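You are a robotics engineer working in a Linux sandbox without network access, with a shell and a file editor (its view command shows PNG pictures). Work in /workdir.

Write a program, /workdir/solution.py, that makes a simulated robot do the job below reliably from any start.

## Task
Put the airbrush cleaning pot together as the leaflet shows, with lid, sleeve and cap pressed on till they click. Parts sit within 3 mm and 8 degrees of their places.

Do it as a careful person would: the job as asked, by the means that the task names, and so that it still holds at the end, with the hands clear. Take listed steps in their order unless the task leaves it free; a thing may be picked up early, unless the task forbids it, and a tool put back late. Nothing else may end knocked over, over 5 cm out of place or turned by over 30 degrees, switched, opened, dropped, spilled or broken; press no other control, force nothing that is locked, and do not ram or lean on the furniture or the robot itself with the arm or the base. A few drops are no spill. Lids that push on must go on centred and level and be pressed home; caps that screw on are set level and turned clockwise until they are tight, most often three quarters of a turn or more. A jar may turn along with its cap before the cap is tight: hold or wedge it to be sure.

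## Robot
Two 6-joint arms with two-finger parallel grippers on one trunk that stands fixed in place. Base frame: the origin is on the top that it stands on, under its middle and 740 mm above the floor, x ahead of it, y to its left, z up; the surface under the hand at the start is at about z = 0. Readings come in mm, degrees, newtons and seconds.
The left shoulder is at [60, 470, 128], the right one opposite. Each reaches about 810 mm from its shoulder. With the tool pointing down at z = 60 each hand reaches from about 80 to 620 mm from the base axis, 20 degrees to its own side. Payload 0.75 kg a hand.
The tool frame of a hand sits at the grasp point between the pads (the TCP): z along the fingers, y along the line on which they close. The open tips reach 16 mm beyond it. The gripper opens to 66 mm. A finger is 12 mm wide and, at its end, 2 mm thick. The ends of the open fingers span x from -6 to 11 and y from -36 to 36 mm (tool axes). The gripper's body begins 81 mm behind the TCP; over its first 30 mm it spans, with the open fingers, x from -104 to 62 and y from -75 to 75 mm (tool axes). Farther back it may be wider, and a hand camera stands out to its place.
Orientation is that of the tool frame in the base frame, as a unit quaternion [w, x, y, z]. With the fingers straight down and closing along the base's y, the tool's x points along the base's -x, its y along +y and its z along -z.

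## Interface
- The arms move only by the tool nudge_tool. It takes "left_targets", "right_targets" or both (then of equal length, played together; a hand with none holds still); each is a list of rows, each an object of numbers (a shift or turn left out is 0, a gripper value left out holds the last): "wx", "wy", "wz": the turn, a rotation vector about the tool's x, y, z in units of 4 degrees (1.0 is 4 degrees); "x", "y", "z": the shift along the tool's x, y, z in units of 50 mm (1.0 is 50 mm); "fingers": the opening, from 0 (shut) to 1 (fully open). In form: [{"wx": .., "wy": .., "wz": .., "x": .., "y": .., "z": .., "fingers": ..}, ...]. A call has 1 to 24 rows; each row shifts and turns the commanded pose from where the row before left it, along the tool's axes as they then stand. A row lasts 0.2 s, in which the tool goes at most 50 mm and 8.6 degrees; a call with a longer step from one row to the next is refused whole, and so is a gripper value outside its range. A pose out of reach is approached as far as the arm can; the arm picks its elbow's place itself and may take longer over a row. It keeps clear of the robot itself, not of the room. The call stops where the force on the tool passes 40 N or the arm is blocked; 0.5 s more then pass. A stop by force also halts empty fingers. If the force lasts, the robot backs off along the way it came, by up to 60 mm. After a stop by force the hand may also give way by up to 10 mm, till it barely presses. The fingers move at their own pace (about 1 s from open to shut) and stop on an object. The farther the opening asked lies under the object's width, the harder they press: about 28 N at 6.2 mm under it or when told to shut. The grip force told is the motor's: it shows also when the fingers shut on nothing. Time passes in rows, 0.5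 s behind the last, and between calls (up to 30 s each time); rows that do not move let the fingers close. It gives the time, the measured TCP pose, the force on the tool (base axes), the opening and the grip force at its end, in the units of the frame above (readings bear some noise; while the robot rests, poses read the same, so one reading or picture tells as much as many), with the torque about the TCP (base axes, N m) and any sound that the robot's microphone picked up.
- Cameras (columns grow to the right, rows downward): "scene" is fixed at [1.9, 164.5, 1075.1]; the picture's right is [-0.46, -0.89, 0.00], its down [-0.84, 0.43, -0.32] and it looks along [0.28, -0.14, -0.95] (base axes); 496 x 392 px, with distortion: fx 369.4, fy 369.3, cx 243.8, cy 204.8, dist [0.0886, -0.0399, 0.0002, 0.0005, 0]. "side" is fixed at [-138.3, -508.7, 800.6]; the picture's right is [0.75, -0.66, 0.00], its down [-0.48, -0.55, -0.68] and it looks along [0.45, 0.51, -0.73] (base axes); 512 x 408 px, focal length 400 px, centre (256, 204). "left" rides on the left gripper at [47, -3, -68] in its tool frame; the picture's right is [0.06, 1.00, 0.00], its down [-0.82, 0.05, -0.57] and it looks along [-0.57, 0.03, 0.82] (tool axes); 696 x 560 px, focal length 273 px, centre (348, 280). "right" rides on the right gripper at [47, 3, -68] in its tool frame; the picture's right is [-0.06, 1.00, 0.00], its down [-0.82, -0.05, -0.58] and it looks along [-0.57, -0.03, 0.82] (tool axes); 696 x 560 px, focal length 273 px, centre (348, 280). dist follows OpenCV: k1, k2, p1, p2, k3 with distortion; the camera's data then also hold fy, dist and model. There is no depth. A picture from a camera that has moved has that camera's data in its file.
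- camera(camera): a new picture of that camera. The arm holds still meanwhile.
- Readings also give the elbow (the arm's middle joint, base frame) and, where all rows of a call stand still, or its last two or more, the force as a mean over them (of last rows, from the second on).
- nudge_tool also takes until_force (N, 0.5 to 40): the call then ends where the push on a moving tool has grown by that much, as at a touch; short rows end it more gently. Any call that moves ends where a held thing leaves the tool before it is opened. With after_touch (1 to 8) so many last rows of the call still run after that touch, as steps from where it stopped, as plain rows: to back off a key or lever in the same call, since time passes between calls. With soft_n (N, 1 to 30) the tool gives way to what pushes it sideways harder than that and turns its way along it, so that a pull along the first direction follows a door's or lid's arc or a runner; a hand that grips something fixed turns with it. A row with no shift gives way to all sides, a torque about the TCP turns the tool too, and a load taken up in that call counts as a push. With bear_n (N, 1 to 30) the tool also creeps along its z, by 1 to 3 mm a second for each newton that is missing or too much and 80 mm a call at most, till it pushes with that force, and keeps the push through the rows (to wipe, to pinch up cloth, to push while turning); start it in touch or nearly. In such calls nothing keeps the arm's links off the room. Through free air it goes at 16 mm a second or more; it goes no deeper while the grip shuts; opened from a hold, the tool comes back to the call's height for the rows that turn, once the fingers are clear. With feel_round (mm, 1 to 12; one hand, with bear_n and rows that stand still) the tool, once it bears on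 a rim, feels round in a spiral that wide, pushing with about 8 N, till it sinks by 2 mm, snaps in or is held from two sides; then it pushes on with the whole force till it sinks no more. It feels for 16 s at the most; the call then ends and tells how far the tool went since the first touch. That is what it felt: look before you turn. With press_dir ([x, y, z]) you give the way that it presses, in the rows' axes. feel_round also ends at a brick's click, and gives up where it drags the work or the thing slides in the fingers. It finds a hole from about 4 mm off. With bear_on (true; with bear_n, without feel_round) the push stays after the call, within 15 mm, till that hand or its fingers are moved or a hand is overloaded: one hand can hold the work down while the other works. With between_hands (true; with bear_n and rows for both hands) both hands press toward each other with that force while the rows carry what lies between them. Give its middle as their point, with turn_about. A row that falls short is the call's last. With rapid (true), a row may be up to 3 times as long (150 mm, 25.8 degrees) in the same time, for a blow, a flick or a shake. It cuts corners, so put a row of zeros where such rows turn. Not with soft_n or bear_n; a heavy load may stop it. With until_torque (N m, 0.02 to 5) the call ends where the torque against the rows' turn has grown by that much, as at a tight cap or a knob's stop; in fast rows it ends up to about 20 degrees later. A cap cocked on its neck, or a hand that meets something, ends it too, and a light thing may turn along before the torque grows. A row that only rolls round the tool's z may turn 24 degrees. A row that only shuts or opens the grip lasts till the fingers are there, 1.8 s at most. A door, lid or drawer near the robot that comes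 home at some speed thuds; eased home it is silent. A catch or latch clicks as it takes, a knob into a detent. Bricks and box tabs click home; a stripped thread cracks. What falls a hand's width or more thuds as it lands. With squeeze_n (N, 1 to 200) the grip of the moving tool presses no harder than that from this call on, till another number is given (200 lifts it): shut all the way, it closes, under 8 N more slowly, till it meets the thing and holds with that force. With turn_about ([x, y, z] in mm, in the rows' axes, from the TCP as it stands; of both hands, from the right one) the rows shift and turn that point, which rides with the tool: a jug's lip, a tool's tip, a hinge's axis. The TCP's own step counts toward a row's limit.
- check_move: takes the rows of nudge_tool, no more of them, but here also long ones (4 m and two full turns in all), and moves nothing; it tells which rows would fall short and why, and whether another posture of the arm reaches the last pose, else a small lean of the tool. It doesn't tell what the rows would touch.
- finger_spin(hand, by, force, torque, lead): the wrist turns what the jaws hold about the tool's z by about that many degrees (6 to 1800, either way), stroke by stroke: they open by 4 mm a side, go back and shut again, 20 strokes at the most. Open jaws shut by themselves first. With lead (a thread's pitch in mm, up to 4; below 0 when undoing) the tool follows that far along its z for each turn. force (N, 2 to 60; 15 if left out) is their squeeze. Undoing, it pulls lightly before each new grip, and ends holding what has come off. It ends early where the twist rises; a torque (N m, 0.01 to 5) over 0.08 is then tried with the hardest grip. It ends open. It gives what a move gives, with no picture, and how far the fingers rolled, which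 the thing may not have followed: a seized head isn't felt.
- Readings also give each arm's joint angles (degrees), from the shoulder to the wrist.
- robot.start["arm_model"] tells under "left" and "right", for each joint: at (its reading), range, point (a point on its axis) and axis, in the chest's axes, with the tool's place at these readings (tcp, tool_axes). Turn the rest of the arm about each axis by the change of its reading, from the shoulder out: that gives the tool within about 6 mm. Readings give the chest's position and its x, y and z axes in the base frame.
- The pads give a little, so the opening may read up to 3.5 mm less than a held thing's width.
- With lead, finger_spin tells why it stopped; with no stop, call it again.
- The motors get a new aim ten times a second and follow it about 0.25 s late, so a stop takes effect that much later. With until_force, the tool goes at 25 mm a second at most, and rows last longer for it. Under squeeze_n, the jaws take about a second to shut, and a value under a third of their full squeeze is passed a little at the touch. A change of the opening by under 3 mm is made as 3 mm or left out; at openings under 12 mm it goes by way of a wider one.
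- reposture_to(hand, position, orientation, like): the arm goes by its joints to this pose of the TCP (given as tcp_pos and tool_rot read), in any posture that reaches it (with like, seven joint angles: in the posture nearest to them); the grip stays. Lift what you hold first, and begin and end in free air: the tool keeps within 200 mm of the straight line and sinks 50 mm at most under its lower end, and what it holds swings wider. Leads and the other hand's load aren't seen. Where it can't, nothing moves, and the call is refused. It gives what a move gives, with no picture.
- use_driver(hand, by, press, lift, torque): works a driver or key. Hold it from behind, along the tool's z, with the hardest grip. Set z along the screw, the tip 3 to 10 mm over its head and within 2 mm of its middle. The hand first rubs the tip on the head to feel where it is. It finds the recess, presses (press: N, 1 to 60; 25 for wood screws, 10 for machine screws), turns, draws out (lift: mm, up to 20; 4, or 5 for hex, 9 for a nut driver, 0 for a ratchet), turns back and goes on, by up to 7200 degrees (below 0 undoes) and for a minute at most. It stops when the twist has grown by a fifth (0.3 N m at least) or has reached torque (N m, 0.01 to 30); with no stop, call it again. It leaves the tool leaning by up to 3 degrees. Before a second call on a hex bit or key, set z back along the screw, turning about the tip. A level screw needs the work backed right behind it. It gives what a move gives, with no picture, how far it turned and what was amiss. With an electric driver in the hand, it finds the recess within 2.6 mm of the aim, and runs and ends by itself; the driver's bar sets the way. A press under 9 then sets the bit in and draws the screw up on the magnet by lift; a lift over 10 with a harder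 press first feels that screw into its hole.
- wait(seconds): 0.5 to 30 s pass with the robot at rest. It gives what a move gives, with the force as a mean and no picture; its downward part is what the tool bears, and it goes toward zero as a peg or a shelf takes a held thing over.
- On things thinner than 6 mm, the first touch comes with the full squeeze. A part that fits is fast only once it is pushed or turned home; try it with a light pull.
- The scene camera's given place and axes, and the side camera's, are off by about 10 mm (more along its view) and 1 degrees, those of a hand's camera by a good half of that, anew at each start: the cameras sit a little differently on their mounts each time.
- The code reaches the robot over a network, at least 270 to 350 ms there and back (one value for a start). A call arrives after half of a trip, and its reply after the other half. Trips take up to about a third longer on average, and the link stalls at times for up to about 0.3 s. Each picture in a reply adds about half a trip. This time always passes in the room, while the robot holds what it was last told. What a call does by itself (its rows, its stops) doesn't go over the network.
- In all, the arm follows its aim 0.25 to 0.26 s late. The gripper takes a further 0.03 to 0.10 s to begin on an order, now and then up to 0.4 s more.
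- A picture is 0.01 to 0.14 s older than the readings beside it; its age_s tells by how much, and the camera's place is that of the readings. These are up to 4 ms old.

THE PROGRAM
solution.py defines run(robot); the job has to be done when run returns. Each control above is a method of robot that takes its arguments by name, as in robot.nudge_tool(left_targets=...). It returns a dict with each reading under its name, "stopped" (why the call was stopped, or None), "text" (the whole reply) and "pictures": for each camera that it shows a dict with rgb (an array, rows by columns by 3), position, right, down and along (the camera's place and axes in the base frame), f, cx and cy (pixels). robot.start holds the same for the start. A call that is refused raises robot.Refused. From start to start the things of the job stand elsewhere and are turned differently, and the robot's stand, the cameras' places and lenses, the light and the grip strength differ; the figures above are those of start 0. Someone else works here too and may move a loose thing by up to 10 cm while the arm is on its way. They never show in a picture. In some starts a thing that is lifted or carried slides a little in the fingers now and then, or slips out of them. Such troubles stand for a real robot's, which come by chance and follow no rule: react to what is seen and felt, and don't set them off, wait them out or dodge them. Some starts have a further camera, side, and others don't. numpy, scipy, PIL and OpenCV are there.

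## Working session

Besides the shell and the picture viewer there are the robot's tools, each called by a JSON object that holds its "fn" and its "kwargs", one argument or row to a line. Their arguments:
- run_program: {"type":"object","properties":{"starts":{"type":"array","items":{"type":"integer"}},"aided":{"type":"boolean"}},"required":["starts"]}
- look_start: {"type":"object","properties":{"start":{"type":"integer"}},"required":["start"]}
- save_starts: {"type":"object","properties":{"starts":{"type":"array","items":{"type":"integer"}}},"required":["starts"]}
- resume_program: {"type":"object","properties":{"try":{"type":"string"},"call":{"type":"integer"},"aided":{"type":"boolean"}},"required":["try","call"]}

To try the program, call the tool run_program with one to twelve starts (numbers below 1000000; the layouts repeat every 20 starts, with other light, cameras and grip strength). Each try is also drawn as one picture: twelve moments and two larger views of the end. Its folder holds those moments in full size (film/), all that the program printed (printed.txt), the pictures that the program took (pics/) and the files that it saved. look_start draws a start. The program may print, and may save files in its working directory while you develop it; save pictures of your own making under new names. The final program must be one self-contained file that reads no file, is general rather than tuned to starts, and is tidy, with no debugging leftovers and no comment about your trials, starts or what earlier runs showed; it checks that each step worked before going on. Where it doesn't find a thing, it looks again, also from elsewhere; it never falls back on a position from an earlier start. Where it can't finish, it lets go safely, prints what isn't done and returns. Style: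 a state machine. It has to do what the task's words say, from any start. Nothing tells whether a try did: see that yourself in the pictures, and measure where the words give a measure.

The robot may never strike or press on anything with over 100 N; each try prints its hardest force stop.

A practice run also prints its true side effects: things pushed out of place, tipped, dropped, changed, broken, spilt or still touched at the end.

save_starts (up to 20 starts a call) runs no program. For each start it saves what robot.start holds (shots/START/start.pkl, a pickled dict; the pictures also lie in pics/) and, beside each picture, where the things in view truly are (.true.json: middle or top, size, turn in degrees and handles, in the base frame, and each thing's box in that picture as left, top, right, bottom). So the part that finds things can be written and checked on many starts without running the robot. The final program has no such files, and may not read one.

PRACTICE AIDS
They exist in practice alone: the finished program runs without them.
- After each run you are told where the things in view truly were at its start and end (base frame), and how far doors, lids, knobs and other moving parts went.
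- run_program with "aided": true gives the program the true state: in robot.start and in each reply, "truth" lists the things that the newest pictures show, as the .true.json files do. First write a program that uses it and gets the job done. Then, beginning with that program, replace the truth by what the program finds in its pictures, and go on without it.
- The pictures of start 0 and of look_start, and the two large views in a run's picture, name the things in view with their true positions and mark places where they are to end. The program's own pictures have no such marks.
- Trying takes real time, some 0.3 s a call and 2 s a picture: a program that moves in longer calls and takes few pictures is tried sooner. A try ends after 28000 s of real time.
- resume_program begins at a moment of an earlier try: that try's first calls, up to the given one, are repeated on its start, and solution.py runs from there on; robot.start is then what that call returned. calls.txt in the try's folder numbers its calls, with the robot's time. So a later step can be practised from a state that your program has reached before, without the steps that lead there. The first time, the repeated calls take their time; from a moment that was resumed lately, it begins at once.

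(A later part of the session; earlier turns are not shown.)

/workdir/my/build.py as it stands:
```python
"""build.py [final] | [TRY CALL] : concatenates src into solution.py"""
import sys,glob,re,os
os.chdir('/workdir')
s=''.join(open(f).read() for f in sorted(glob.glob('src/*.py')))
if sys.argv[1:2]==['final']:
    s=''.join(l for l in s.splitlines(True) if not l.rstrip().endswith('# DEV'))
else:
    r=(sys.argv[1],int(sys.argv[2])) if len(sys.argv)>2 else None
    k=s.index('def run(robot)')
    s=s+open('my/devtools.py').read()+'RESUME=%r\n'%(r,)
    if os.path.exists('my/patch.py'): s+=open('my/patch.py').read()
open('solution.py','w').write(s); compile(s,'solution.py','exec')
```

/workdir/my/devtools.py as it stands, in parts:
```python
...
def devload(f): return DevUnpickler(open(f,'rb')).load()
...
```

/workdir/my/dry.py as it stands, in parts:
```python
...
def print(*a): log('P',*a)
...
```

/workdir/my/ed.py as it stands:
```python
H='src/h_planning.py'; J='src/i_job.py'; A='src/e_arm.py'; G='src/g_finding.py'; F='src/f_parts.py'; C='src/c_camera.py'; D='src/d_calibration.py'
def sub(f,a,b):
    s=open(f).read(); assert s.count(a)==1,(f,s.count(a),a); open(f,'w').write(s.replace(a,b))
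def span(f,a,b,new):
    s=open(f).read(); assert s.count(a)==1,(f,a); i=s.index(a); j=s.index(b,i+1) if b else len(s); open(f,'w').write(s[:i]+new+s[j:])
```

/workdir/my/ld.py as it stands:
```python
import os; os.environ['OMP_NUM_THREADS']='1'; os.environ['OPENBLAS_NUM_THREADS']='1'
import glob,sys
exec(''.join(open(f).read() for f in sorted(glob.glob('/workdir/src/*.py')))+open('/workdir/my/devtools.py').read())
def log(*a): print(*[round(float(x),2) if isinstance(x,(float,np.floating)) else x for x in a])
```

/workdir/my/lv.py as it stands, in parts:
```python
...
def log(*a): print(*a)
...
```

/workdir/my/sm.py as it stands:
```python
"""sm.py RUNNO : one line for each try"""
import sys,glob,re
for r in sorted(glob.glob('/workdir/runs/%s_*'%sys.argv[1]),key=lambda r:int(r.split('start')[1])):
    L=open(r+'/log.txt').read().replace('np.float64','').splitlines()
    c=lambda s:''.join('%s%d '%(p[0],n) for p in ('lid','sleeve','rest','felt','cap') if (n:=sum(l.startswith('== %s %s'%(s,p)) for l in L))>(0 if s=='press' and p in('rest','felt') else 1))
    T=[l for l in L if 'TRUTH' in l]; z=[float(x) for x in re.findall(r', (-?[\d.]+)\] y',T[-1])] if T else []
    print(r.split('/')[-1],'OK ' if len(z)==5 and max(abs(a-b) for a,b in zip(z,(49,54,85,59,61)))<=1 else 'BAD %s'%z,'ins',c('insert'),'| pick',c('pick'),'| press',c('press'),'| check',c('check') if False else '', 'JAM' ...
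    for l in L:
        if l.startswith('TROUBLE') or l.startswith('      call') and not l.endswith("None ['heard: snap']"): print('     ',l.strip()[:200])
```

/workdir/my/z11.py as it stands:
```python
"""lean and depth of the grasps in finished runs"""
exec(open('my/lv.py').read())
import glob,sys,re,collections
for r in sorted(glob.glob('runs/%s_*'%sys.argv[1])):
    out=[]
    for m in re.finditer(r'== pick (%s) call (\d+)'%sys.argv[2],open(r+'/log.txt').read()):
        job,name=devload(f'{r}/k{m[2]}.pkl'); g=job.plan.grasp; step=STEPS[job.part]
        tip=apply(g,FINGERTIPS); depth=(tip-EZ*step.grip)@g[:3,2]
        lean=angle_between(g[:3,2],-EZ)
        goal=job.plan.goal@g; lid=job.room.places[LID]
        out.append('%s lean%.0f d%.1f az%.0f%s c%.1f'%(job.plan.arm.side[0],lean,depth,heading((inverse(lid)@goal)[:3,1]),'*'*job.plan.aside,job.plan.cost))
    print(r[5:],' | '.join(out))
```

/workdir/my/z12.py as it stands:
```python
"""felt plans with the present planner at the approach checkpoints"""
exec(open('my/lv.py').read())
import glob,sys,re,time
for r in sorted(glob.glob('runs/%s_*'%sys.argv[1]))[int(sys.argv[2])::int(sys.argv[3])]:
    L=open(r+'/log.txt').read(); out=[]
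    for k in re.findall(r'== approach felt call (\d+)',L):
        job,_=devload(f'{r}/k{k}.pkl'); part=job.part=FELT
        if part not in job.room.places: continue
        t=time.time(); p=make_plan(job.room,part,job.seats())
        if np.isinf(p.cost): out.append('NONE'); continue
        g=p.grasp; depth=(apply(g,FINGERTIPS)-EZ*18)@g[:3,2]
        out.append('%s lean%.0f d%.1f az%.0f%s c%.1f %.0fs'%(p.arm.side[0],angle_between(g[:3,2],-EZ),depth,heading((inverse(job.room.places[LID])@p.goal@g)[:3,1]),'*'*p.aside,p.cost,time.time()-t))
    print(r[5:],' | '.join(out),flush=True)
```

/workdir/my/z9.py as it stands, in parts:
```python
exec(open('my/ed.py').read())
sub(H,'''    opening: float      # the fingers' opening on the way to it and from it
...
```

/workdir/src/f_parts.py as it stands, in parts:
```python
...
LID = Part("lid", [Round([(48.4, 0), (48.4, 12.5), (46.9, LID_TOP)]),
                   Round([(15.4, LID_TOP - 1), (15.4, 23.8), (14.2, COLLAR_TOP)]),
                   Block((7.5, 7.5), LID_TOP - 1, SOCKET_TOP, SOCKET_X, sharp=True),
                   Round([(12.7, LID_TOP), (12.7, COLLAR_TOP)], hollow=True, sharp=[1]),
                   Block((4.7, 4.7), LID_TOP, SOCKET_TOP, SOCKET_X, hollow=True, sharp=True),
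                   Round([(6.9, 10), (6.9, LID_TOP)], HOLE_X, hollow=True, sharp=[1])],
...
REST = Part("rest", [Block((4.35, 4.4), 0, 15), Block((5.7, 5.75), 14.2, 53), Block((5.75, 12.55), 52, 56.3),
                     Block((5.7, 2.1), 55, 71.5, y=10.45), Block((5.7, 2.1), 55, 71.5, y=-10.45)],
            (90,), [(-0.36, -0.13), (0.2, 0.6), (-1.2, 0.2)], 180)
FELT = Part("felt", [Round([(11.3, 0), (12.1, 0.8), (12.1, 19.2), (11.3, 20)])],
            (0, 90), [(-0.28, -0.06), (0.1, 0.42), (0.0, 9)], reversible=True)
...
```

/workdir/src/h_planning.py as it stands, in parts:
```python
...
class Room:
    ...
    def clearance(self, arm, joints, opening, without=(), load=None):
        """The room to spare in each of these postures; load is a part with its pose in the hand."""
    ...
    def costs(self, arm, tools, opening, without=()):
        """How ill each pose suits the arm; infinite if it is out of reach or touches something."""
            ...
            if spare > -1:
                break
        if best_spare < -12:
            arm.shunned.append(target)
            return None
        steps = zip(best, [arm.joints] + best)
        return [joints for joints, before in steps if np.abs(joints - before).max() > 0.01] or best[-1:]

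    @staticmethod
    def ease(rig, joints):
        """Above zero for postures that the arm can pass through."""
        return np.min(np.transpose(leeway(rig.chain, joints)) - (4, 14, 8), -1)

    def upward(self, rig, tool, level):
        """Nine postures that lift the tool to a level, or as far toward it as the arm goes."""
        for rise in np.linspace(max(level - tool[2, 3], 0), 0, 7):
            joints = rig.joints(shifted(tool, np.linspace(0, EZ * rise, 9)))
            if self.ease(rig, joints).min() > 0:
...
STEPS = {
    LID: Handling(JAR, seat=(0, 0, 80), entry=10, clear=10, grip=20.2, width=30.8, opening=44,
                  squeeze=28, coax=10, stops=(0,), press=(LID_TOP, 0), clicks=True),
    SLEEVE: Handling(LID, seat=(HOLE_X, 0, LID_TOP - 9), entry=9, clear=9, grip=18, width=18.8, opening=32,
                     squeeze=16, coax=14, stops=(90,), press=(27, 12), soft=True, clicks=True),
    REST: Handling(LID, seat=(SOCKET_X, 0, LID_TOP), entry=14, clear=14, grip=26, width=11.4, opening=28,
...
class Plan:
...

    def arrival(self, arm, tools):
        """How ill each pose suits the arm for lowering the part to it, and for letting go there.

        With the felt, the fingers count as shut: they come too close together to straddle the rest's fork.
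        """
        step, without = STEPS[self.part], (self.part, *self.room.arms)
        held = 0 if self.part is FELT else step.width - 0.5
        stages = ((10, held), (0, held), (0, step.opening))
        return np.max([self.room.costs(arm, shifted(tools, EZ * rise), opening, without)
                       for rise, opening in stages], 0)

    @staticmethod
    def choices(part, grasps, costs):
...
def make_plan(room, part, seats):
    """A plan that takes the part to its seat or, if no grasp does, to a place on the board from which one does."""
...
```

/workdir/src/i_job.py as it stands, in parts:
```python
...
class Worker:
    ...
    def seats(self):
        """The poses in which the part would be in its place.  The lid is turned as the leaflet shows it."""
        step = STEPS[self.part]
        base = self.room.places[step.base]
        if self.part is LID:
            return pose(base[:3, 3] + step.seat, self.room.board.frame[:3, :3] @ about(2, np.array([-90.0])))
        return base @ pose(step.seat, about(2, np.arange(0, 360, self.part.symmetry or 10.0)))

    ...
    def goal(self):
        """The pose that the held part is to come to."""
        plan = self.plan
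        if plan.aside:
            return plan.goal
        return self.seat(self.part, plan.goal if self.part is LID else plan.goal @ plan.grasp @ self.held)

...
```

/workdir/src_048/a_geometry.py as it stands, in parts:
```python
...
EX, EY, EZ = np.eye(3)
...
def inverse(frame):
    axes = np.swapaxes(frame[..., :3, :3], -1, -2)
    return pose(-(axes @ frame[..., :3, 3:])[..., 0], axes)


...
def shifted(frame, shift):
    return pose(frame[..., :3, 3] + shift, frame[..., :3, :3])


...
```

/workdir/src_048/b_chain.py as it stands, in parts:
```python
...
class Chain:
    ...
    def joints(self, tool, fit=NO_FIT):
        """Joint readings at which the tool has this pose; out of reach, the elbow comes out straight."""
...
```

```bash
cd /workdir; sed -n 330,640p src/i_job.py
```

```text
    PRESSES = [12, 18, 22, 26, 29, 32, 35, 38, 41, 44]
    # Where a part is aimed at its seat, from the seat's middle, each time that it has landed on the rim.
    AIMS = 2 * [(0, 0), (-0.5, 0), (-0.5, 0.5), (-0.5, 0), (0, 0.5),
                (-1, 0), (-0.5, -0.5), (0.5, 0), (-1, 0.5), (0, -0.5)]

    def __init__(self, robot):
        super().__init__(robot)
        self.troubles = self.picks = self.setbacks = self.presses = self.clicks = 0
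        self.miss = None

    def work(self, state):
        """Goes from state to state; one that fails leads to recovery."""
        while state:
            checkpoint(self, state)  # DEV
            try:
                state = state()
            except (Trouble, ValueError, cv2.error) as trouble:
                log("TROUBLE", repr(trouble), "" if isinstance(trouble, Trouble) else traceback.format_exc())  # DEV
                print(f"{state.__name__}: {trouble}")
                self.troubles += getattr(trouble, "weight", 1)
                state = self.recover if self.troubles < self.PATIENCE + 8 else self.report

    def survey(self):
        """Calibrates the arms and cameras on the board, and finds the things on it."""
        self.park(*self.arms)
        scene = [View(self.link.picture("scene"))]
        balance(scene)
        middle = Board(scene).middle
        views = [view for arm in self.arms for view in self.look_round(arm, middle, 12 * (self.troubles % 4))]
        if not Calibration([arm.rig for arm in self.arms], middle).fit(views):
            raise Trouble("the pictures of the board do not agree")
        self.room = Room(Board(views), self.arms)
        board = self.room.board
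        for part in (JAR, *STEPS):
            sightings = (self.search(part, latest, board.middle, board.HALF + 60) for latest in (views, views[7:]))
            if not any(self.accept(part, seen) for seen in sightings):
                self.lost[part] = board.middle
        return self.find

    def find(self):
        """Finds the pot and the part that is due, if they are lost."""
        self.part = next((part for part in STEPS if part not in self.done), None)
        for part in (self.pot, self.part):
            if part in self.lost:
                self.locate(part)
        if self.held is not None:
            self.park(*self.free_arms())
            return self.carry
        return self.check if self.placed else self.approach if self.part else self.inspect

    def approach(self):
        """Plans the grasp, and looks at the part from just above it."""
        part, room = self.part, self.room
        if self.picks >= self.MOST_PICKS:
            return self.finish
        if part is LID and not self.on_jar(room.places[LID]):
            self.spot_jar()
        if self.pot in self.lost:
            raise Trouble("the jar is not where it was")
        for replanned in range(4):
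            self.plan = plan = make_plan(room, part, self.seats())
            if np.isinf(plan.cost):
                self.lose(part)
                raise Trouble(f"no grasp takes the {part.name} to its place", weight=3)
            before = room.places[part] = plan.origin
            log("plan", part.name, plan.arm.side, plan.cost, plan.aside, describe(plan.arm, before @ plan.grasp), describe(plan.arm, plan.goal @ plan.grasp))  # DEV
            self.park(room.other(plan.arm))
            self.move(plan.arm, shifted(before @ plan.grasp, EZ * 38))
            plan.arm.fingers(OPEN)
            self.spot(part, plan.arm.look())
            if part not in self.lost and max(gap(before, room.places[part])) < 6:
                return self.pick
            if replanned or part in self.lost:
                plan.arm.shunned.append(before @ plan.grasp)
            if part in self.lost:
                break
        raise Trouble(f"the {part.name} is not where it was seen")

    def pick(self):
        """Grips the part, lifts it, and sees how it sits in the hand."""
        part, step, arm = self.part, STEPS[self.part], self.plan.arm
        place = self.plan.origin = self.room.places[part]
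        target = place @ self.plan.grasp
        self.picks, self.setbacks, self.landings, self.clicks = self.picks + 1, 0, 0, self.link.clicks
        arm.fingers(step.opening)
        arm.line(shifted(target, EZ * 14), 0.5)
        arm.settle(shifted(target, EZ * 14), within=(1.5, 1.5, 4))
        arm.line(shifted(target, EZ * 1.5), 0.3)
        miss = arm.settle(target, within=(1.2, 1.2, 1.2))
        if size(miss) < 4:
            arm.fingers(0, step.squeeze)
        log("grip", miss, arm.opening, self.link.reply[arm.side + "_grip_force"], arm.force)  # DEV
        if not self.gripping():
            arm.shunned.append(target)
            self.lose(part)
            raise Trouble(f"the fingers have missed the {part.name}")
        self.held = inverse(arm.tool) @ self.room.places.pop(part)
        self.held[1, 3] -= apply(self.held, EZ * step.grip)[1]
        self.grasp0 = inverse(self.held)  # DEV
        arm.line(shifted(arm.tool, EZ * 40), 0.4, pause=2)
        self.fallen.discard(part)
        if part is LID and self.on_jar(place):
            self.lose(JAR)
        self.check_hold([arm.look()])
        return self.find if JAR in self.lost else self.carry

    def carry(self):
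        """Takes the part over its goal, and sees that it is still held and that the pot is still there."""
        arm = self.plan.arm
        self.move(arm, self.tool_at(30 if self.plan.aside else STEPS[self.part].clear + 26))
        view = arm.look()
        self.check_hold([view])
        if self.plan.aside:
            return self.set_down
        if self.part is not LID:
            self.check_pot([view], [(self.shape(), view.tool @ self.held)])
        return self.aim

    def set_down(self):
        """Lays the part on the board, to take it again in another way."""
        arm = self.plan.arm
        arm.line(self.tool_at(6), 0.3)
        arm.lower(self.tool_at(0), self.held[:3, 3], 0)
        self.let_go(arm.tool @ self.held)
        self.note(self.part, self.plan.goal)
        return self.approach

    def aim(self):
        """Brings the other hand's camera up, and the part close over its seat."""
        step, arm = STEPS[self.part], self.plan.arm
        mouth = apply(self.goal(), EZ * (step.entry + 4))
        self.watch(mouth, 190 if self.part is LID else 150, lean=25, unlike=[arm], through=(LID, JAR))
        arm.line(self.tool_at(step.clear + 10), 0.3, pause=2)
        return self.insert

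    def insert(self):
        """Lowers the part into its seat.  Where it lands on the rim, it is lifted to be measured again."""
        step, arm = STEPS[self.part], self.plan.arm
        where = lambda: deviation(inverse(self.goal()) @ arm.tool @ self.held)  # DEV
        self.measure()
        foot, floor = self.held[:3, 3], self.floor()
        way = arm.rig.joints(shifted(self.tool_at(floor), np.arange(0, 13, 4)[:, None] * EZ))
        log("way", self.room.clearance(arm, way, arm.opening, self.arms))  # DEV
        if self.room.clearance(arm, way, arm.opening, self.arms).min() < -3:
            self.plan.turn_back()
            raise Trouble(f"the {self.part.name} sits so in the hand that the fingers would meet the pot")
        arm.lower(self.tool_at(floor, self.AIMS[self.landings]), foot, step.entry - floor)
        M = np.array(DEVS["trace"])[:, :3] + (*self.AIMS[self.landings], floor); k = np.argmax(M[:, 2] < step.entry + 0.5)  # DEV
        log("peck", self.AIMS[self.landings], floor, len(M), *M[max(k - 1, 0):k + 2], "end", where(), arm.force)  # DEV
        while max(3, floor + 1.4) < (height := self.height()) < step.entry + 0.1:
            arm.push(foot, range(6, step.coax + 1, 4), lambda: self.height() < height - 1.5)
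            log("pushed", where(), arm.force)  # DEV
            if self.height() > height - 1.5:
                break
            arm.lower(shifted(arm.tool, EZ * (floor - self.height())), foot, step.entry - floor)
            log("lowered", where(), arm.force)  # DEV
        if self.height() < step.entry - 4.5 and not self.cocked():
            return self.release
        arm.line(shifted(arm.tool, EZ * (step.clear + 10 - self.height())), 0.2, pause=2)
        self.landings += 1
        if self.landings < (3 if self.part is LID else len(self.AIMS)):
            return self.insert
        self.plan.turn_back()
        raise Trouble(f"the {self.part.name} does not go into its place")

    def let_go(self, place):
        """Opens the fingers and draws them away.  If something keeps them from opening, they rise a little first."""
        step, arm = STEPS[self.part], self.plan.arm
        for _ in range(4):
            gripped = arm.opening
            arm.relax()
            if arm.fingers(step.opening) and arm.opening > step.width + 2:
                break
            log("JAM", arm.opening)  # DEV
            arm.fingers(gripped, 5)
            arm.line(shifted(arm.tool, EZ * 3), 0.2)
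        else:
            raise Trouble(f"the fingers do not come off the {self.part.name}")
        self.held, self.room.places[self.part] = None, place
        arm.line(arm.tool @ pose(EZ * -24), 0.5)
        arm.line(shifted(arm.tool, EZ * 25), 0.7)

    def release(self):
        """Lets the part go in its seat.  The light pot has followed the hand sideways."""
        part, arm, room = self.part, self.plan.arm, self.room
        place, seat = arm.tool @ self.held, self.goal()
        drift = (place[:3, 3] - seat[:3, 3]) * (1, 1, 0)
        self.let_go(shifted(seat, drift))
        room.move_pot(shifted(room.places[LID], drift * (part is not LID)), self.done)
        self.placed = True
        self.park(room.other(arm))
        return self.check

    def check(self):
        """Sees how the part sits.  It has to be pressed if it stands proud, or has not clicked."""
        part = self.part
        self.miss = self.examine(part)
        truth(self)  # DEV
        if self.miss is None:
            self.placed, self.presses = False, 0
            self.fallen.add(part)
            self.lose(part)
            raise Trouble(f"the {part.name} does not sit in its place")
        proud, clicked = self.miss[2, 3], self.link.clicks > self.clicks
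        fast = clicked if STEPS[part].clicks else (proud < 2 or self.presses > 0)
        if fast and proud < self.MOST_PROUD:
            return self.tick_off
        return self.press if self.presses < self.MOST_PRESSES else self.finish

    def press_point(self):
        """Where the part is pressed, in its axes: in the middle; a cocked lid on its high side, off the fittings."""
        point, normal = EZ * STEPS[self.part].press[0], self.miss[:3, 2]
        if self.part is LID and angle_between(normal, EZ) > 2.5:
            side = heading(-normal)
            return point + about(2, np.copysign(np.clip(abs(side), 35, 145), side))[:, 0] * 35
        return point

    def press(self):
        """Presses the part home with the fingertips; one that clicks ever harder until it does."""
        part, step, room = self.part, STEPS[self.part], self.room
        point, opening = self.press_point(), step.press[1]
        proud = max((apply(self.miss, point) - point)[2], 0)
        arm, tool, tip = room.press_pose(part, apply(room.places[part], point), opening)
        log("press", arm.side, describe(arm, tool), point)  # DEV
        self.presses += 1
        self.park(room.other(arm))
        self.move(arm, shifted(tool, EZ * 35))
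        arm.fingers(OPEN)
        self.sitting(part, arm.look())
        tool = shifted(tool, apply(room.places[part], point) - apply(tool, tip))
        arm.fingers(opening, 10)
        arm.line(shifted(tool, EZ * (proud + 12)), 0.3)
        arm.lower(tool, tip, proud + 1)
        log("touch", apply(arm.tool, tip) - apply(tool, tip), arm.force)  # DEV
        if step.clicks:
            arm.push(tip, self.PRESSES[:self.presses + 6], lambda: self.link.clicks > self.clicks)
        else:
            home = apply(tool, tip)[2] + 0.5
            arm.push(tip, range(4, 4 + 3 * self.presses, 3), lambda: apply(arm.tool, tip)[2] < home)
        log("pressed", apply(arm.tool, tip) - apply(tool, tip), arm.force)  # DEV
        arm.line(shifted(tool, EZ * 35), 0.3)
        arm.shunned.append(tool)
        return self.check

    def tick_off(self):
        """Notes that the part is in its place."""
        print(f"the {self.part.name} is in its place")
        self.done.append(self.part)
        self.picks, self.presses, self.placed = 0, 0, False
        for arm in self.arms:
            arm.shunned.clear()
        return self.find

    def inspect(self):
        """Sees that the parts which the hands have worked beside still sit in their places."""
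        for part in (SLEEVE, REST):
            miss = self.examine(part)
            if miss is None or miss[2, 3] > self.MOST_PROUD:
                self.done.remove(part)
                self.part, self.placed, self.clicks = part, True, self.link.clicks
                raise Trouble(f"the {part.name} has come out of its place")
        return self.finish

    def recover(self):
        """After a step that has failed: sees what is still in the hand, and gets the hands clear."""
        self.link.call("wait", seconds=1.0)
        if not self.room:
            return self.survey if self.troubles < self.PATIENCE else self.finish
        if self.held is not None and not self.gripping():
            self.note_slip()
        self.setbacks += 1
        if self.held is not None and self.setbacks == 3:
            self.plan.turn_back()
        for arm in self.arms:
            if self.room.clearance(arm, arm.joints[None], arm.opening)[0] < 15 or arm not in self.free_arms():
                if arm in self.free_arms():
                    arm.fingers(arm.opening + 10)
                arm.line(shifted(arm.tool, EZ * 30), 0.4)
        return self.find if self.troubles < self.PATIENCE else self.finish

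    def finish(self):
        """Lays down what is still in the hand, and draws the arms back."""
        if self.held is not None:
            self.plan.turn_back()
            self.park(*self.free_arms())
            self.move(self.plan.arm, self.tool_at(30))
            self.set_down()
        self.park(*self.arms)
        return self.report

    def report(self):
        """The last state: tells what is not done."""
        left = [part.name for part in STEPS if part not in self.done]
        print("not done: " + ", ".join(left) if left else "the pot is put together")
        truth(self)  # DEV


def run(robot):
    job = Job(robot)
    job.work(job.survey)
```

```bash
cd /workdir; cat > /tmp/e1.py <<'EOF'
exec(open('my/ed.py').read())
span(H,'    def arrival(self, arm, tools):','    @staticmethod\n    def choices','''    def arrival(self, arm, tools):
        """How ill each pose suits the arm for lowering the part to it, and for letting go there.

        The felt gives so much in the grip that the fingers need room at any opening.
        """
        step, without = STEPS[self.part], (self.part, *self.room.arms)
        held = (2, 9, 16) if self.part is FELT else (step.width - 0.5,)
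        stages = [(0, step.opening), *itertools.product((0, 10), held)]
        return np.max([self.room.costs(arm, shifted(tools, EZ * rise), opening, without)
                       for rise, opening in stages], 0)

''')
EOF
python /tmp/e1.py; python my/build.py; (python my/z12.py '04[789]' 0 2 > /tmp/o0.txt &  python my/z12.py '04[789]' 1 2 > /tmp/o1.txt; wait); cat /tmp/o0.txt /tmp/o1.txt; cat my/z10.py; nproc
```

```text
047_start44 r lean10 d5.0 az-100 c2.0 0s
047_start5409 r lean10 d5.0 az-100 c2.0 1s
047_start63 l lean0 d5.0 az90 c3.3 1s
047_start74 r lean10 d5.0 az-100 c2.0 1s
047_start80 r lean10 d5.0 az-100 c2.0 0s
047_start83 l lean0 d5.0 az90 c3.1 1s
048_start10 l lean10 d5.0 az104* c7.1 36s | r lean20 d2.5 az-120 c2.5 1s
048_start44 r lean10 d5.0 az-100 c2.0 1s | r lean48 d2.5 az-90 c8.2 1s | r lean42 d2.5 az-90 c5.1 1s
048_start5510 l lean10 d5.0 az109* c6.8 47s | r lean20 d2.5 az-120 c2.3 1s
048_start66 r lean20 d2.5 az-120 c2.2 1s | r lean50 d2.5 az110 c8.8 0s | r lean50 d2.5 az110 c8.8 0s | r lean50 d2.5 az110 c8.8 0s | r lean50 d2.5 az110 c8.8 0s | r lean50 d2.5 az110 c8.8 0s | r lean48 d2.5 az-60 c7.3 1s | r lean48 d2.5 az-60 c7.3 1s | r lean48 d2.5 az-60 c6.4 1s | r lean48 d2.5 az-60 c7.3 1s | r lean48 d2.5 az-60 c7.3 1s
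048_start72 r lean10 d5.0 az-100 c2.1 1s | r lean48 d2.5 az-90 c5.8 0s | r lean42 d2.5 az-90 c5.5 1s
048_start79 r lean10 d5.0 az-100 c2.0 1s | r lean20 d2.5 az-120 c2.3 1s
049_start14 r lean28 d2.5 az-120 c4.1 2s | r lean28 d2.5 az-120 c3.9 2s
049_start18 r lean20 d2.5 az-120 c2.2 0s | r lean50 d2.5 az110 c8.9 0s | r lean66 d2.5 az180 c9.0 0s
049_start2 r lean20 d2.5 az-120 c2.2 1s | r lean20 d2.5 az-120 c2.2 1s | r lean20 d2.5 az-120 c2.3 1s
049_start30 l lean0 d5.0 az90 c1.4 1s | l lean0 d5.0 az90 c1.4 0s | l lean10 d5.0 az-100 c3.1 1s
049_start66 r lean20 d2.5 az-120 c2.2 1s | r lean20 d2.5 az-120 c2.2 1s
049_start8 r lean20 d2.5 az-120 c2.2 1s | r lean42 d2.5 az-100 c5.0 0s
047_start5207 r lean10 d5.0 az-100 c2.0 1s
047_start5510 l lean10 d5.0 az104* c6.8 41s | l lean10 d5.0 az104* c7.0 49s | l lean20 d5.0 az84* c7.7 48s | l lean12 d5.0 az94* c9.6 49s | l lean25 d5.0 az74* c9.9 46s
047_start70 l lean0 d5.0 az90 c1.8 0s | l lean10 d5.0 az-100 c3.7 1s
047_start79 r lean10 d5.0 az-100 c2.0 1s
047_start8209 r lean10 d5.0 az-100 c2.0 1s
047_start84 r lean10 d5.0 az-100 c2.0 0s
048_start30 l lean0 d5.0 az90 c1.4 0s | l lean0 d5.0 az90 c1.4 0s
048_start5207 r lean10 d5.0 az-100 c2.0 1s | r lean10 d5.0 az-100 c2.0 1s
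048_start63 l lean0 d5.0 az90 c3.1 1s | l lean0 d5.0 az90 c3.1 1s
048_start70 r lean28 d2.5 az-130 c3.6 1s
048_start77 r lean20 d2.5 az-120 c2.3 0s | r lean20 d2.5 az-120 c2.3 0s
048_start8209 r lean10 d5.0 az-100 c2.0 1s | r lean10 d5.0 az-100 c2.0 1s
049_start16 r lean10 d5.0 az-100 c2.2 1s | r lean66 d2.5 az180 c9.4 1s
049_start19 r lean10 d5.0 az-100 c2.0 1s | r lean20 d2.5 az-120 c2.4 1s
049_start3 l lean0 d5.0 az90 c3.1 1s | l lean0 d5.0 az90 c3.1 1s | r lean35 d2.5 az-130 c3.6 1s
049_start44 r lean10 d5.0 az-100 c2.0 1s | r lean54 d2.5 az-90 c6.9 0s
049_start72 r lean10 d2.5 az-100 c1.7 0s | r lean10 d2.5 az-100 c1.7 0s | r lean54 d2.5 az-90 c7.0 1s
049_start9 r lean10 d5.0 az-100 c2.0 1s | r lean10 d5.0 az-100 c2.0 1s
"""new planner against the old one, at the approach checkpoints"""
exec(open('my/lv.py').read())
import glob,sys,re,time
for r in sorted(glob.glob('runs/04[23]_*'))[int(sys.argv[1])::2]:
    L=open(r+'/log.txt').read(); out=[]
    for name in ('lid','sleeve','rest','felt','cap'):
        k=re.search(r'== approach %s call (\d+)'%name,L)[1]; old=re.search(r'plan %s (\w)\w+ ([\d.]+) (\w+)'%name,L)
        job,_=devload(f'{r}/k{k}.pkl'); part=job.part=[p for p in STEPS if p.name==name][0]
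        if part not in job.room.places: continue
        p=make_plan(job.room,part,job.seats())
        if np.isinf(p.cost): out.append(name[0]+' NONE'); continue
        T=shifted(p.goal@p.grasp,np.arange(0,30,2)[:,None]*EZ)
        c=job.room.clearance(p.arm,p.arm.rig.joints(T),16 if part is FELT else STEPS[part].width-.5,(part,*job.arms)).min()
        out.append('%s %s%.1f%s>%s%.1f%s cl%.1f'%(name[0],old[1],float(old[2]),'*'*(old[3]=='True'),p.arm.side[0],p.cost,'*'*p.aside,c))
    print(r[5:],' | '.join(out),flush=True)
2
```

```bash
cd /workdir; cat > my/z13.py <<'EOF'
exec(open('my/lv.py').read())
import glob,sys,re,time
for r in sys.argv[1:]:
    L=open(r+'/log.txt').read(); out=[]
    k=re.findall(r'== approach felt call (\d+)',L)[0]
    job,_=devload(f'{r}/k{k}.pkl'); part=job.part=FELT
    p=make_plan(job.room,part,job.seats())
    g=p.grasp
    print(r,p.arm.side,np.round(inverse(job.room.places[LID])@p.goal@g,1))
    print('rest',np.round(inverse(job.room.places[LID])@job.room.places[REST],1))
    for op in (0,2,6,9,12,16,20,24,28,34):
        T=shifted(p.goal@p.grasp,np.arange(0,30,2)[:,None]*EZ)
        print(op,np.round(job.room.clearance(p.arm,p.arm.rig.joints(T),op,(part,*job.arms)),1))
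EOF
python my/z13.py runs/047_start63 runs/048_start30; grep -n "def finger_cuts" -A22 src/*.py
```

```text
runs/047_start63 left [[-1.  -0.   0.   2.5]
 [-0.   1.  -0.  -0. ]
 [-0.   0.  -1.  42.8]
 [ 0.   0.   0.   1. ]]
rest [[  1.   0.  -0. -32.]
 [  0.   1.   0.  -0.]
 [ -0.   0.   1.  14.]
 [  0.   0.   0.   1.]]
0 [0.6 0.8 0.8 0.8 0.8 2.1 4.1 5.6 5.6 5.6 5.6 5.6 7.6 8.7 8.7]
2 [0.6 0.8 0.8 0.8 0.8 2.1 4.1 5.6 5.6 5.6 5.6 5.6 7.6 8.7 8.7]
6 [0.6 0.8 0.8 0.8 0.8 2.1 4.1 5.6 5.6 5.6 5.6 5.6 7.6 8.7 8.7]
9 [0.6 0.8 0.8 0.8 0.8 2.1 4.1 5.6 5.6 5.6 5.6 5.6 7.6 8.7 8.7]
12 [0.6 0.8 0.8 0.8 0.8 2.1 4.1 5.6 5.6 5.6 5.6 5.6 7.6 8.7 8.7]
16 [0.6 0.8 0.8 0.8 0.8 2.1 4.1 5.6 5.6 5.6 5.6 5.6 7.6 8.7 8.7]
20 [0.6 0.8 0.8 0.8 0.8 2.1 4.1 5.6 5.6 5.6 5.6 5.6 7.6 8.7 8.7]
24 [0.6 0.8 0.8 0.8 0.8 2.1 4.1 5.6 5.6 5.6 5.6 5.6 7.6 8.7 8.7]
28 [0.7 2.2 2.2 2.2 2.2 2.2 4.1 5.6 5.6 5.6 5.6 5.6 7.6 8.7 8.7]
34 [1.5 2.7 4.7 5.2 5.2 5.2 5.2 5.6 5.6 5.6 5.6 5.6 7.6 8.7 8.7]
runs/048_start30 left [[-1.   0.   0.   2.5]
 [ 0.   1.   0.   0. ]
 [-0.  -0.  -1.  42.8]
 [ 0.   0.   0.   1. ]]
rest [[  1.  -0.  -0. -32.]
 [ -0.   1.  -0.   0.]
 [ -0.  -0.   1.  14.]
 [  0.   0.   0.   1.]]
0 [0.6 0.8 0.8 0.8 0.8 2.1 4.1 5.5 5.5 5.5 5.5 5.6 7.6 8.6 8.6]
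2 [0.6 0.8 0.8 0.8 0.8 2.1 4.1 5.5 5.5 5.5 5.5 5.6 7.6 8.6 8.6]
6 [0.6 0.8 0.8 0.8 0.8 2.1 4.1 5.5 5.5 5.5 5.5 5.6 7.6 8.6 8.6]
9 [0.6 0.8 0.8 0.8 0.8 2.1 4.1 5.5 5.5 5.5 5.5 5.6 7.6 8.6 8.6]
12 [0.6 0.8 0.8 0.8 0.8 2.1 4.1 5.5 5.5 5.5 5.5 5.6 7.6 8.6 8.6]
16 [0.6 0.8 0.8 0.8 0.8 2.1 4.1 5.5 5.5 5.5 5.5 5.6 7.6 8.6 8.6]
20 [0.6 0.8 0.8 0.8 0.8 2.1 4.1 5.5 5.5 5.5 5.5 5.6 7.6 8.6 8.6]
24 [0.6 0.8 0.8 0.8 0.8 2.1 4.1 5.5 5.5 5.5 5.5 5.6 7.6 8.6 8.6]
28 [0.7 2.2 2.2 2.2 2.2 2.2 4.1 5.5 5.5 5.5 5.5 5.6 7.6 8.6 8.6]
34 [1.5 2.7 4.7 5.2 5.2 5.2 5.2 5.5 5.5 5.5 5.5 5.6 7.6 8.6 8.6]
src/c_camera.py:15:def finger_cuts(opening):
src/c_camera.py-16-    """Corners of the fingers' cross-sections: finger x section x corner x 3."""
src/c_camera.py-17-    return np.array([[[(x, way * (opening / 2 + y), z) for x in (x0, x1) for y in (y0, y1)]
src/c_camera.py-18-                      for z, x0, x1, y0, y1 in FINGER_CUTS] for way in (-1, 1)])
src/c_camera.py-19-
src/c_camera.py-20-
src/c_camera.py-21-def finger_distance(points, opening):
src/c_camera.py-22-    """About how far points, in tool axes, lie outside the fingers."""
src/c_camera.py-23-    x, y, z = points[..., 0], np.abs(points[..., 1]) - opening / 2, points[..., 2]
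src/c_camera.py-24-    heights, *limits = np.array(FINGER_CUTS[::-1]).T
src/c_camera.py-25-    x0, x1, y0, y1 = (np.interp(z, heights, limit) for limit in limits)
src/c_camera.py-26-    return np.max([x0 - x, x - x1, y0 - y, y - y1, z - heights[-1]], 0)
src/c_camera.py-27-
src/c_camera.py-28-
src/c_camera.py-29-def sample(image, pixels):
src/c_camera.py-30-    """The image's values at pixel places of any shape."""
src/c_camera.py-31-    count = pixels.size // 2
src/c_camera.py-32-    flat = np.zeros((count // 512 + 1, 512, 2), np.float32)
src/c_camera.py-33-    flat.reshape(-1, 2)[:count] = pixels.reshape(-1, 2)
src/c_camera.py-34-    values = cv2.remap(image, flat, None, cv2.INTER_LINEAR, borderMode=cv2.BORDER_REPLICATE)
src/c_camera.py-35-    return values.reshape((-1,) + image.shape[2:])[:count].reshape(pixels.shape[:-1] + image.shape[2:])
src/c_camera.py-36-
src/c_camera.py-37-
```

```bash
cd /workdir; ls my/patch.py; python my/build.py; cp -r src src_050
```

```text
ls: cannot access 'my/patch.py': No such file or directory
```

{"fn": "run_program", "kwargs": {
  "starts": [3,63,30,70,10,5510,66,5106,5005,8209,44,83],
  "aided": true
}}

```text
start 3: the program ran to its end; ended at 772 s after 525 calls; force stops 0; side effects: none; picture: runs/050_start3/film.png
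truly, at the start (base frame, mm): glass jar middle [348.0, 13.0, 57.0], turned 26.0 degrees; forked rest middle [203.0, 286.0, 18.0], turned -164.0 degrees; felt filter middle [235.0, 170.0, 22.0], turned 29.0 degrees; pot lid middle [208.0, 78.0, 26.0], turned 76.0 degrees; rubber inlet sleeve middle [220.0, -265.0, 21.0], turned -89.0 degrees; filter cap middle [325.0, -162.0, 24.0], turned -45.0 degrees; cleaning pot leaflet middle [528.0, -12.0, 133.0], turned -90.0 degrees; work board middle [255.0, 27.0, 12.0], turned -88.0 degrees
truly, at the end (base frame, mm): glass jar middle [351.0, 12.0, 57.0], turned 27.0 degrees; forked rest middle [348.0, 43.0, 142.0], turned -86.0 degrees; felt filter middle [352.0, 11.0, 116.0], turned 6.0 degrees; pot lid middle [351.0, 12.0, 106.0], turned -85.0 degrees; rubber inlet sleeve middle [353.0, -20.0, 111.0], turned -176.0 degrees; filter cap middle [351.0, 12.0, 118.0], turned -62.0 degrees
the lid is in its place
the sleeve is in its place
the rest is in its place
the felt is in its place
the cap is in its place
the pot is put together

start 63: the program ran to its end; ended at 723 s after 460 calls; force stops 0; side effects: none; picture: runs/050_start63/film.png
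truly, at the start (base frame, mm): glass jar middle [348.0, 13.0, 57.0], turned 26.0 degrees; forked rest middle [203.0, 286.0, 18.0], turned -164.0 degrees; felt filter middle [235.0, 169.0, 22.0], turned 29.0 degrees; pot lid middle [208.0, 78.0, 26.0], turned 76.0 degrees; rubber inlet sleeve middle [220.0, -265.0, 21.0], turned -89.0 degrees; filter cap middle [325.0, -162.0, 24.0], turned -45.0 degrees; cleaning pot leaflet middle [528.0, -12.0, 133.0], turned -90.0 degrees; work board middle [255.0, 27.0, 12.0], turned -88.0 degrees
truly, at the end (base frame, mm): glass jar middle [349.0, 14.0, 57.0], turned 27.0 degrees; forked rest middle [346.0, 46.0, 142.0], turned -88.0 degrees; felt filter middle [348.0, 14.0, 116.0], turned 2.0 degrees; pot lid middle [349.0, 14.0, 106.0], turned -86.0 degrees; rubber inlet sleeve middle [351.0, -17.0, 111.0], turned 172.0 degrees; filter cap middle [349.0, 14.0, 118.0], turned -61.0 degrees
the lid is in its place
the sleeve is in its place
the rest is in its place
the felt is in its place
the cap is in its place
the pot is put together

start 30: the program ran to its end; ended at 753 s after 493 calls; force stops 0; side effects: none; picture: runs/050_start30/film.png
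truly, at the start (base frame, mm): glass jar middle [361.0, -18.0, 57.0], turned 101.0 degrees; forked rest middle [302.0, 271.0, 18.0], turned -164.0 degrees; felt filter middle [402.0, 72.0, 22.0], turned -23.0 degrees; pot lid middle [318.0, 160.0, 26.0], turned -89.0 degrees; rubber inlet sleeve middle [282.0, -120.0, 26.0], turned -89.0 degrees; filter cap middle [371.0, -126.0, 24.0], turned 159.0 degrees; work board middle [351.0, 11.0, 12.0], turned -89.0 degrees; cleaning pot leaflet middle [633.0, -12.0, 133.0], turned -90.0 degrees
truly, at the end (base frame, mm): glass jar middle [362.0, -12.0, 57.0], turned 101.0 degrees; forked rest middle [360.0, 20.0, 142.0], turned -86.0 degrees; felt filter middle [361.0, -12.0, 116.0], turned -14.0 degrees; pot lid middle [362.0, -12.0, 106.0], turned -86.0 degrees; rubber inlet sleeve middle [364.0, -43.0, 111.0], turned -80.0 degrees; filter cap middle [362.0, -12.0, 118.0], turned 173.0 degrees
the lid is in its place
the sleeve is in its place
the rest is in its place
the felt is in its place
the cap is in its place
the pot is put together

start 70: the program ran to its end; ended at 792 s after 531 calls; force stops 0; side effects: none; picture: runs/050_start70/film.png
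truly, at the start (base frame, mm): glass jar middle [361.0, -18.0, 57.0], turned 101.0 degrees; forked rest middle [302.0, 271.0, 18.0], turned -164.0 degrees; felt filter middle [402.0, 72.0, 22.0], turned -23.0 degrees; pot lid middle [318.0, 160.0, 26.0], turned -89.0 degrees; rubber inlet sleeve middle [282.0, -120.0, 26.0], turned -89.0 degrees; filter cap middle [371.0, -126.0, 24.0], turned 159.0 degrees; work board middle [351.0, 11.0, 12.0], turned -89.0 degrees; cleaning pot leaflet middle [633.0, -12.0, 133.0], turned -90.0 degrees
truly, at the end (base frame, mm): glass jar middle [361.0, -14.0, 57.0], turned 102.0 degrees; forked rest middle [361.0, 18.0, 142.0], turned -90.0 degrees; felt filter middle [361.0, -14.0, 116.0], turned -15.0 degrees; pot lid middle [361.0, -14.0, 106.0], turned -88.0 degrees; rubber inlet sleeve middle [362.0, -45.0, 111.0], turned -85.0 degrees; filter cap middle [361.0, -14.0, 118.0], turned 171.0 degrees; display stand box middle [422.0, 674.0, 8.0], turned -92.0 degrees
the lid is in its place
the sleeve is in its place
the rest is in its place
the felt is in its place
the cap is in its place
the pot is put together

start 10: the program ran to its end; ended at 830 s after 559 calls; force stops 0; side effects: none; picture: runs/050_start10/film.png
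truly, at the start (base frame, mm): glass jar middle [361.0, -18.0, 57.0], turned 101.0 degrees; forked rest middle [302.0, 271.0, 18.0], turned -164.0 degrees; felt filter middle [402.0, 72.0, 22.0], turned -23.0 degrees; pot lid middle [318.0, 160.0, 26.0], turned -89.0 degrees; rubber inlet sleeve middle [282.0, -120.0, 26.0], turned -89.0 degrees; filter cap middle [371.0, -126.0, 24.0], turned 159.0 degrees; work board middle [351.0, 11.0, 12.0], turned -89.0 degrees; cleaning pot leaflet middle [633.0, -12.0, 133.0], turned -90.0 degrees
truly, at the end (base frame, mm): glass jar middle [362.0, -19.0, 57.0], turned 99.0 degrees; forked rest middle [362.0, 13.0, 142.0], turned -90.0 degrees; felt filter middle [362.0, -18.0, 116.0], turned -32.0 degrees; pot lid middle [362.0, -19.0, 106.0], turned -90.0 degrees; rubber inlet sleeve middle [362.0, -51.0, 111.0], turned -86.0 degrees; filter cap middle [362.0, -19.0, 118.0], turned 169.0 degrees; display stand box middle [422.0, 674.0, 8.0], turned -92.0 degrees
the lid is in its place
the sleeve is in its place
the rest is in its place
the felt is in its place
the cap is in its place
the pot is put together

start 5510: the program ran to its end; ended at 778 s after 486 calls; force stops 0; side effects: none; picture: runs/050_start5510/film.png
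truly, at the start (base frame, mm): glass jar middle [361.0, -18.0, 57.0], turned 101.0 degrees; forked rest middle [302.0, 271.0, 18.0], turned -164.0 degrees; felt filter middle [402.0, 72.0, 22.0], turned -23.0 degrees; pot lid middle [318.0, 160.0, 26.0], turned -89.0 degrees; rubber inlet sleeve middle [282.0, -120.0, 26.0], turned -89.0 degrees; filter cap middle [371.0, -126.0, 24.0], turned 159.0 degrees; work board middle [351.0, 11.0, 12.0], turned -89.0 degrees; cleaning pot leaflet middle [633.0, -12.0, 133.0], turned -90.0 degrees
truly, at the end (base frame, mm): glass jar middle [362.0, -14.0, 57.0], turned 102.0 degrees; forked rest middle [360.0, 19.0, 142.0], turned -87.0 degrees; felt filter middle [362.0, -14.0, 116.0], turned -14.0 degrees; pot lid middle [362.0, -14.0, 106.0], turned -87.0 degrees; rubber inlet sleeve middle [363.0, -45.0, 111.0], turned -84.0 degrees; filter cap middle [362.0, -14.0, 118.0], turned 171.0 degrees; display stand box middle [422.0, 674.0, 8.0], turned -92.0 degrees
the lid is in its place
the sleeve is in its place
the rest is in its place
the felt is in its place
the cap is in its place
the pot is put together

start 66: the program ran to its end; ended at 722 s after 462 calls; force stops 0; side effects: none; picture: runs/050_start66/film.png
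truly, at the start (base frame, mm): glass jar middle [298.0, -22.0, 57.0], turned -155.0 degrees; forked rest middle [271.0, 270.0, 18.0], turned -161.0 degrees; felt filter middle [451.0, -158.0, 22.0], turned -161.0 degrees; pot lid middle [323.0, 140.0, 26.0], turned 31.0 degrees; rubber inlet sleeve middle [286.0, -305.0, 21.0], turned -164.0 degrees; filter cap middle [292.0, -146.0, 24.0], turned 55.0 degrees; display stand box middle [422.0, 674.0, 8.0], turned -92.0 degrees
truly, at the end (base frame, mm): glass jar middle [300.0, -23.0, 57.0], turned -156.0 degrees; forked rest middle [299.0, 9.0, 142.0], turned -88.0 degrees; felt filter middle [301.0, -23.0, 116.0], turned -133.0 degrees; pot lid middle [300.0, -23.0, 106.0], turned -88.0 degrees; rubber inlet sleeve middle [301.0, -55.0, 111.0], turned -140.0 degrees; filter cap middle [300.0, -23.0, 118.0], turned 55.0 degrees
the lid is in its place
the sleeve is in its place
the rest is in its place
the felt is in its place
the cap is in its place
the pot is put together

start 5106: the program ran to its end; ended at 771 s after 491 calls; force stops 0; side effects: none; picture: runs/050_start5106/film.png
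truly, at the start (base frame, mm): glass jar middle [298.0, -22.0, 57.0], turned -155.0 degrees; forked rest middle [271.0, 270.0, 18.0], turned -161.0 degrees; felt filter middle [451.0, -158.0, 22.0], turned -161.0 degrees; pot lid middle [323.0, 140.0, 26.0], turned 31.0 degrees; rubber inlet sleeve middle [286.0, -305.0, 21.0], turned -164.0 degrees; filter cap middle [292.0, -146.0, 24.0], turned 55.0 degrees; work board middle [330.0, 12.0, 12.0], turned -87.0 degrees; cleaning pot leaflet middle [627.0, 28.0, 133.0], turned -89.0 degrees
truly, at the end (base frame, mm): glass jar middle [365.0, -84.0, 57.0], turned -156.0 degrees; forked rest middle [363.0, -51.0, 142.0], turned -87.0 degrees; felt filter middle [364.0, -84.0, 116.0], turned -160.0 degrees; pot lid middle [365.0, -84.0, 106.0], turned -87.0 degrees; rubber inlet sleeve middle [367.0, -115.0, 111.0], turned -147.0 degrees; filter cap middle [365.0, -83.0, 118.0], turned 59.0 degrees; display stand box middle [422.0, 674.0, 8.0], turned -92.0 degrees
pick: the left arm was stopped: stopped in row 7 (left hand): the held thing left the tool; the commanded pose is now the measured one
the lid is in its place
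the sleeve is in its place
the rest is in its place
the felt is in its place
the cap is in its place
the pot is put together

start 5005: the program ran to its end; ended at 601 s after 391 calls; force stops 0; side effects: none; picture: runs/050_start5005/film.png
truly, at the start (base frame, mm): glass jar middle [356.0, -186.0, 57.0], turned 126.0 degrees; forked rest middle [208.0, 249.0, 18.0], turned -167.0 degrees; felt filter middle [334.0, -91.0, 22.0], turned -41.0 degrees; pot lid middle [189.0, 107.0, 26.0], turned -86.0 degrees; rubber inlet sleeve middle [183.0, -142.0, 26.0], turned -90.0 degrees; filter cap middle [320.0, 22.0, 24.0], turned -59.0 degrees; display stand box middle [322.0, 674.0, 8.0], turned -92.0 degrees
truly, at the end (base frame, mm): glass jar middle [357.0, -185.0, 57.0], turned 128.0 degrees; forked rest middle [356.0, -153.0, 142.0], turned -89.0 degrees; felt filter middle [356.0, -185.0, 116.0], turned 165.0 degrees; pot lid middle [357.0, -185.0, 106.0], turned -88.0 degrees; rubber inlet sleeve middle [358.0, -216.0, 111.0], turned -94.0 degrees; filter cap middle [357.0, -185.0, 118.0], turned -31.0 degrees; display stand box middle [322.0, 674.0, 8.0], turned -92.0 degrees
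the lid is in its place
the sleeve is in its place
the rest is in its place
the felt is in its place
the cap is in its place
the pot is put together

start 8209: the program ran to its end; ended at 673 s after 429 calls; force stops 0; side effects: none; picture: runs/050_start8209/film.png
truly, at the start (base frame, mm): glass jar middle [294.0, -72.0, 57.0], turned 5.0 degrees; forked rest middle [211.0, 247.0, 18.0], turned -167.0 degrees; felt filter middle [208.0, 43.0, 22.0], turned -48.0 degrees; pot lid middle [273.0, 142.0, 26.0], turned 129.0 degrees; rubber inlet sleeve middle [327.0, -237.0, 21.0], turned -29.0 degrees; filter cap middle [198.0, -182.0, 24.0], turned 40.0 degrees; work board middle [251.0, -14.0, 12.0], turned -91.0 degrees; cleaning pot leaflet middle [523.0, 57.0, 133.0], turned -92.0 degrees
truly, at the end (base frame, mm): glass jar middle [294.0, -70.0, 57.0], turned 5.0 degrees; forked rest middle [294.0, -38.0, 142.0], turned -91.0 degrees; felt filter middle [293.0, -70.0, 116.0], turned -39.0 degrees; pot lid middle [294.0, -70.0, 106.0], turned -90.0 degrees; rubber inlet sleeve middle [293.0, -101.0, 111.0], turned -172.0 degrees; filter cap middle [294.0, -70.0, 118.0], turned 59.0 degrees
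the lid is in its place
the sleeve is in its place
the rest is in its place
the felt is in its place
the cap is in its place
the pot is put together

start 44: the program ran to its end; ended at 785 s after 496 calls; force stops 0; side effects: none; picture: runs/050_start44/film.png
truly, at the start (base frame, mm): glass jar middle [250.0, -8.0, 57.0], turned -129.0 degrees; forked rest middle [200.0, 289.0, 18.0], turned -164.0 degrees; felt filter middle [303.0, -166.0, 22.0], turned 126.0 degrees; pot lid middle [214.0, 155.0, 26.0], turned 15.0 degrees; rubber inlet sleeve middle [175.0, -136.0, 21.0], turned 155.0 degrees; filter cap middle [348.0, -108.0, 24.0], turned 179.0 degrees; work board middle [251.0, 29.0, 12.0], turned -89.0 degrees; cleaning pot leaflet middle [529.0, -22.0, 133.0], turned -90.0 degrees
truly, at the end (base frame, mm): glass jar middle [251.0, -6.0, 57.0], turned -129.0 degrees; forked rest middle [250.0, 26.0, 142.0], turned -90.0 degrees; felt filter middle [250.0, -6.0, 116.0], turned 157.0 degrees; pot lid middle [251.0, -6.0, 106.0], turned -90.0 degrees; rubber inlet sleeve middle [251.0, -37.0, 111.0], turned -132.0 degrees; filter cap middle [251.0, -6.0, 118.0], turned -150.0 degrees
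the lid is in its place
the sleeve is in its place
the rest is in its place
the felt is in its place
the cap is in its place
the pot is put together

start 83: the program ran to its end; ended at 784 s after 502 calls; force stops 0; side effects: none; picture: runs/050_start83/film.png
truly, at the start (base frame, mm): glass jar middle [348.0, 13.0, 57.0], turned 26.0 degrees; forked rest middle [203.0, 286.0, 18.0], turned -164.0 degrees; felt filter middle [235.0, 169.0, 22.0], turned 29.0 degrees; pot lid middle [208.0, 78.0, 26.0], turned 76.0 degrees; rubber inlet sleeve middle [220.0, -265.0, 21.0], turned -89.0 degrees; filter cap middle [325.0, -162.0, 24.0], turned -45.0 degrees; work board middle [255.0, 27.0, 12.0], turned -88.0 degrees; cleaning pot leaflet middle [528.0, -12.0, 133.0], turned -90.0 degrees
truly, at the end (base frame, mm): glass jar middle [347.0, 12.0, 57.0], turned 25.0 degrees; forked rest middle [344.0, 44.0, 142.0], turned -85.0 degrees; felt filter middle [347.0, 12.0, 116.0], turned -7.0 degrees; pot lid middle [347.0, 12.0, 106.0], turned -85.0 degrees; rubber inlet sleeve middle [350.0, -19.0, 111.0], turned -175.0 degrees; filter cap middle [347.0, 12.0, 118.0], turned -66.0 degrees
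the lid is in its place
the sleeve is in its place
the rest is in its place
the felt is in its place
the cap is in its place
the pot is put together
```

```bash
cd /workdir; python my/sm.py 050; grep -h "^way" runs/050_*/log.txt | awk '{print}' | sort | uniq | head -0; python my/z11.py 050 felt 2>&1 | tail -30; grep -h -c TROUBLE runs/050_*/log.txt
```

```text
050_start3 OK  ins l2 f2  | pick  | press  | check  
050_start10 OK  ins l2 r3  | pick f2  | press  | check  
050_start30 OK  ins r2  | pick f2  | press  | check  
050_start44 OK  ins l2 c2  | pick s2  | press  | check  
050_start63 OK  ins  | pick  | press  | check  
050_start66 OK  ins r3  | pick  | press  | check  
050_start70 OK  ins r3 f2 c2  | pick f2  | press  | check  
050_start83 OK  ins l2 r2  | pick  | press  | check  
050_start5005 OK  ins  | pick  | press  | check  
050_start5106 OK  ins r3  | pick l2  | press  | check  
      call 36 {} None ['right hand out of reach, approached as far as the arm can: row 5 (row 5: joint 5 at its end (1 is at the shoulder); short by 10.0 mm and 0.0 degrees)']
      call 49 {} stopped in row 7 (left hand): the held thing left the tool; the commanded pose is now the measured one []
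      TROUBLE Trouble('the left arm was stopped: stopped in row 7 (left hand): the held thing left the tool; the commanded pose is now the measured one')
050_start5510 OK  ins f2  | pick f2  | press  | check  
050_start8209 OK  ins  | pick  | press  | check  
050_start10 l lean10 d5.0 az106* c6.8 | r lean20 d2.5 az-120 c2.2
050_start3 l lean0 d5.0 az90 c3.5
050_start30 l lean10 d5.0 az105* c7.1 | r lean20 d2.5 az-120 c2.5
050_start44 r lean10 d5.0 az-100 c2.0
050_start5005 r lean0 d5.0 az90 c1.7
050_start5106 r lean20 d2.5 az-120 c2.3
050_start5510 l lean10 d5.0 az106* c7.1 | r lean20 d2.5 az-120 c2.5
050_start63 l lean0 d5.0 az90 c3.2
050_start66 r lean20 d2.5 az-120 c2.2
050_start70 l lean10 d5.0 az107* c6.9 | r lean20 d2.5 az-120 c2.2
050_start8209 r lean10 d5.0 az-100 c2.0
050_start83 l lean0 d5.0 az90 c3.3
0
0
0
0
0
1
0
0
0
0
0
0
```

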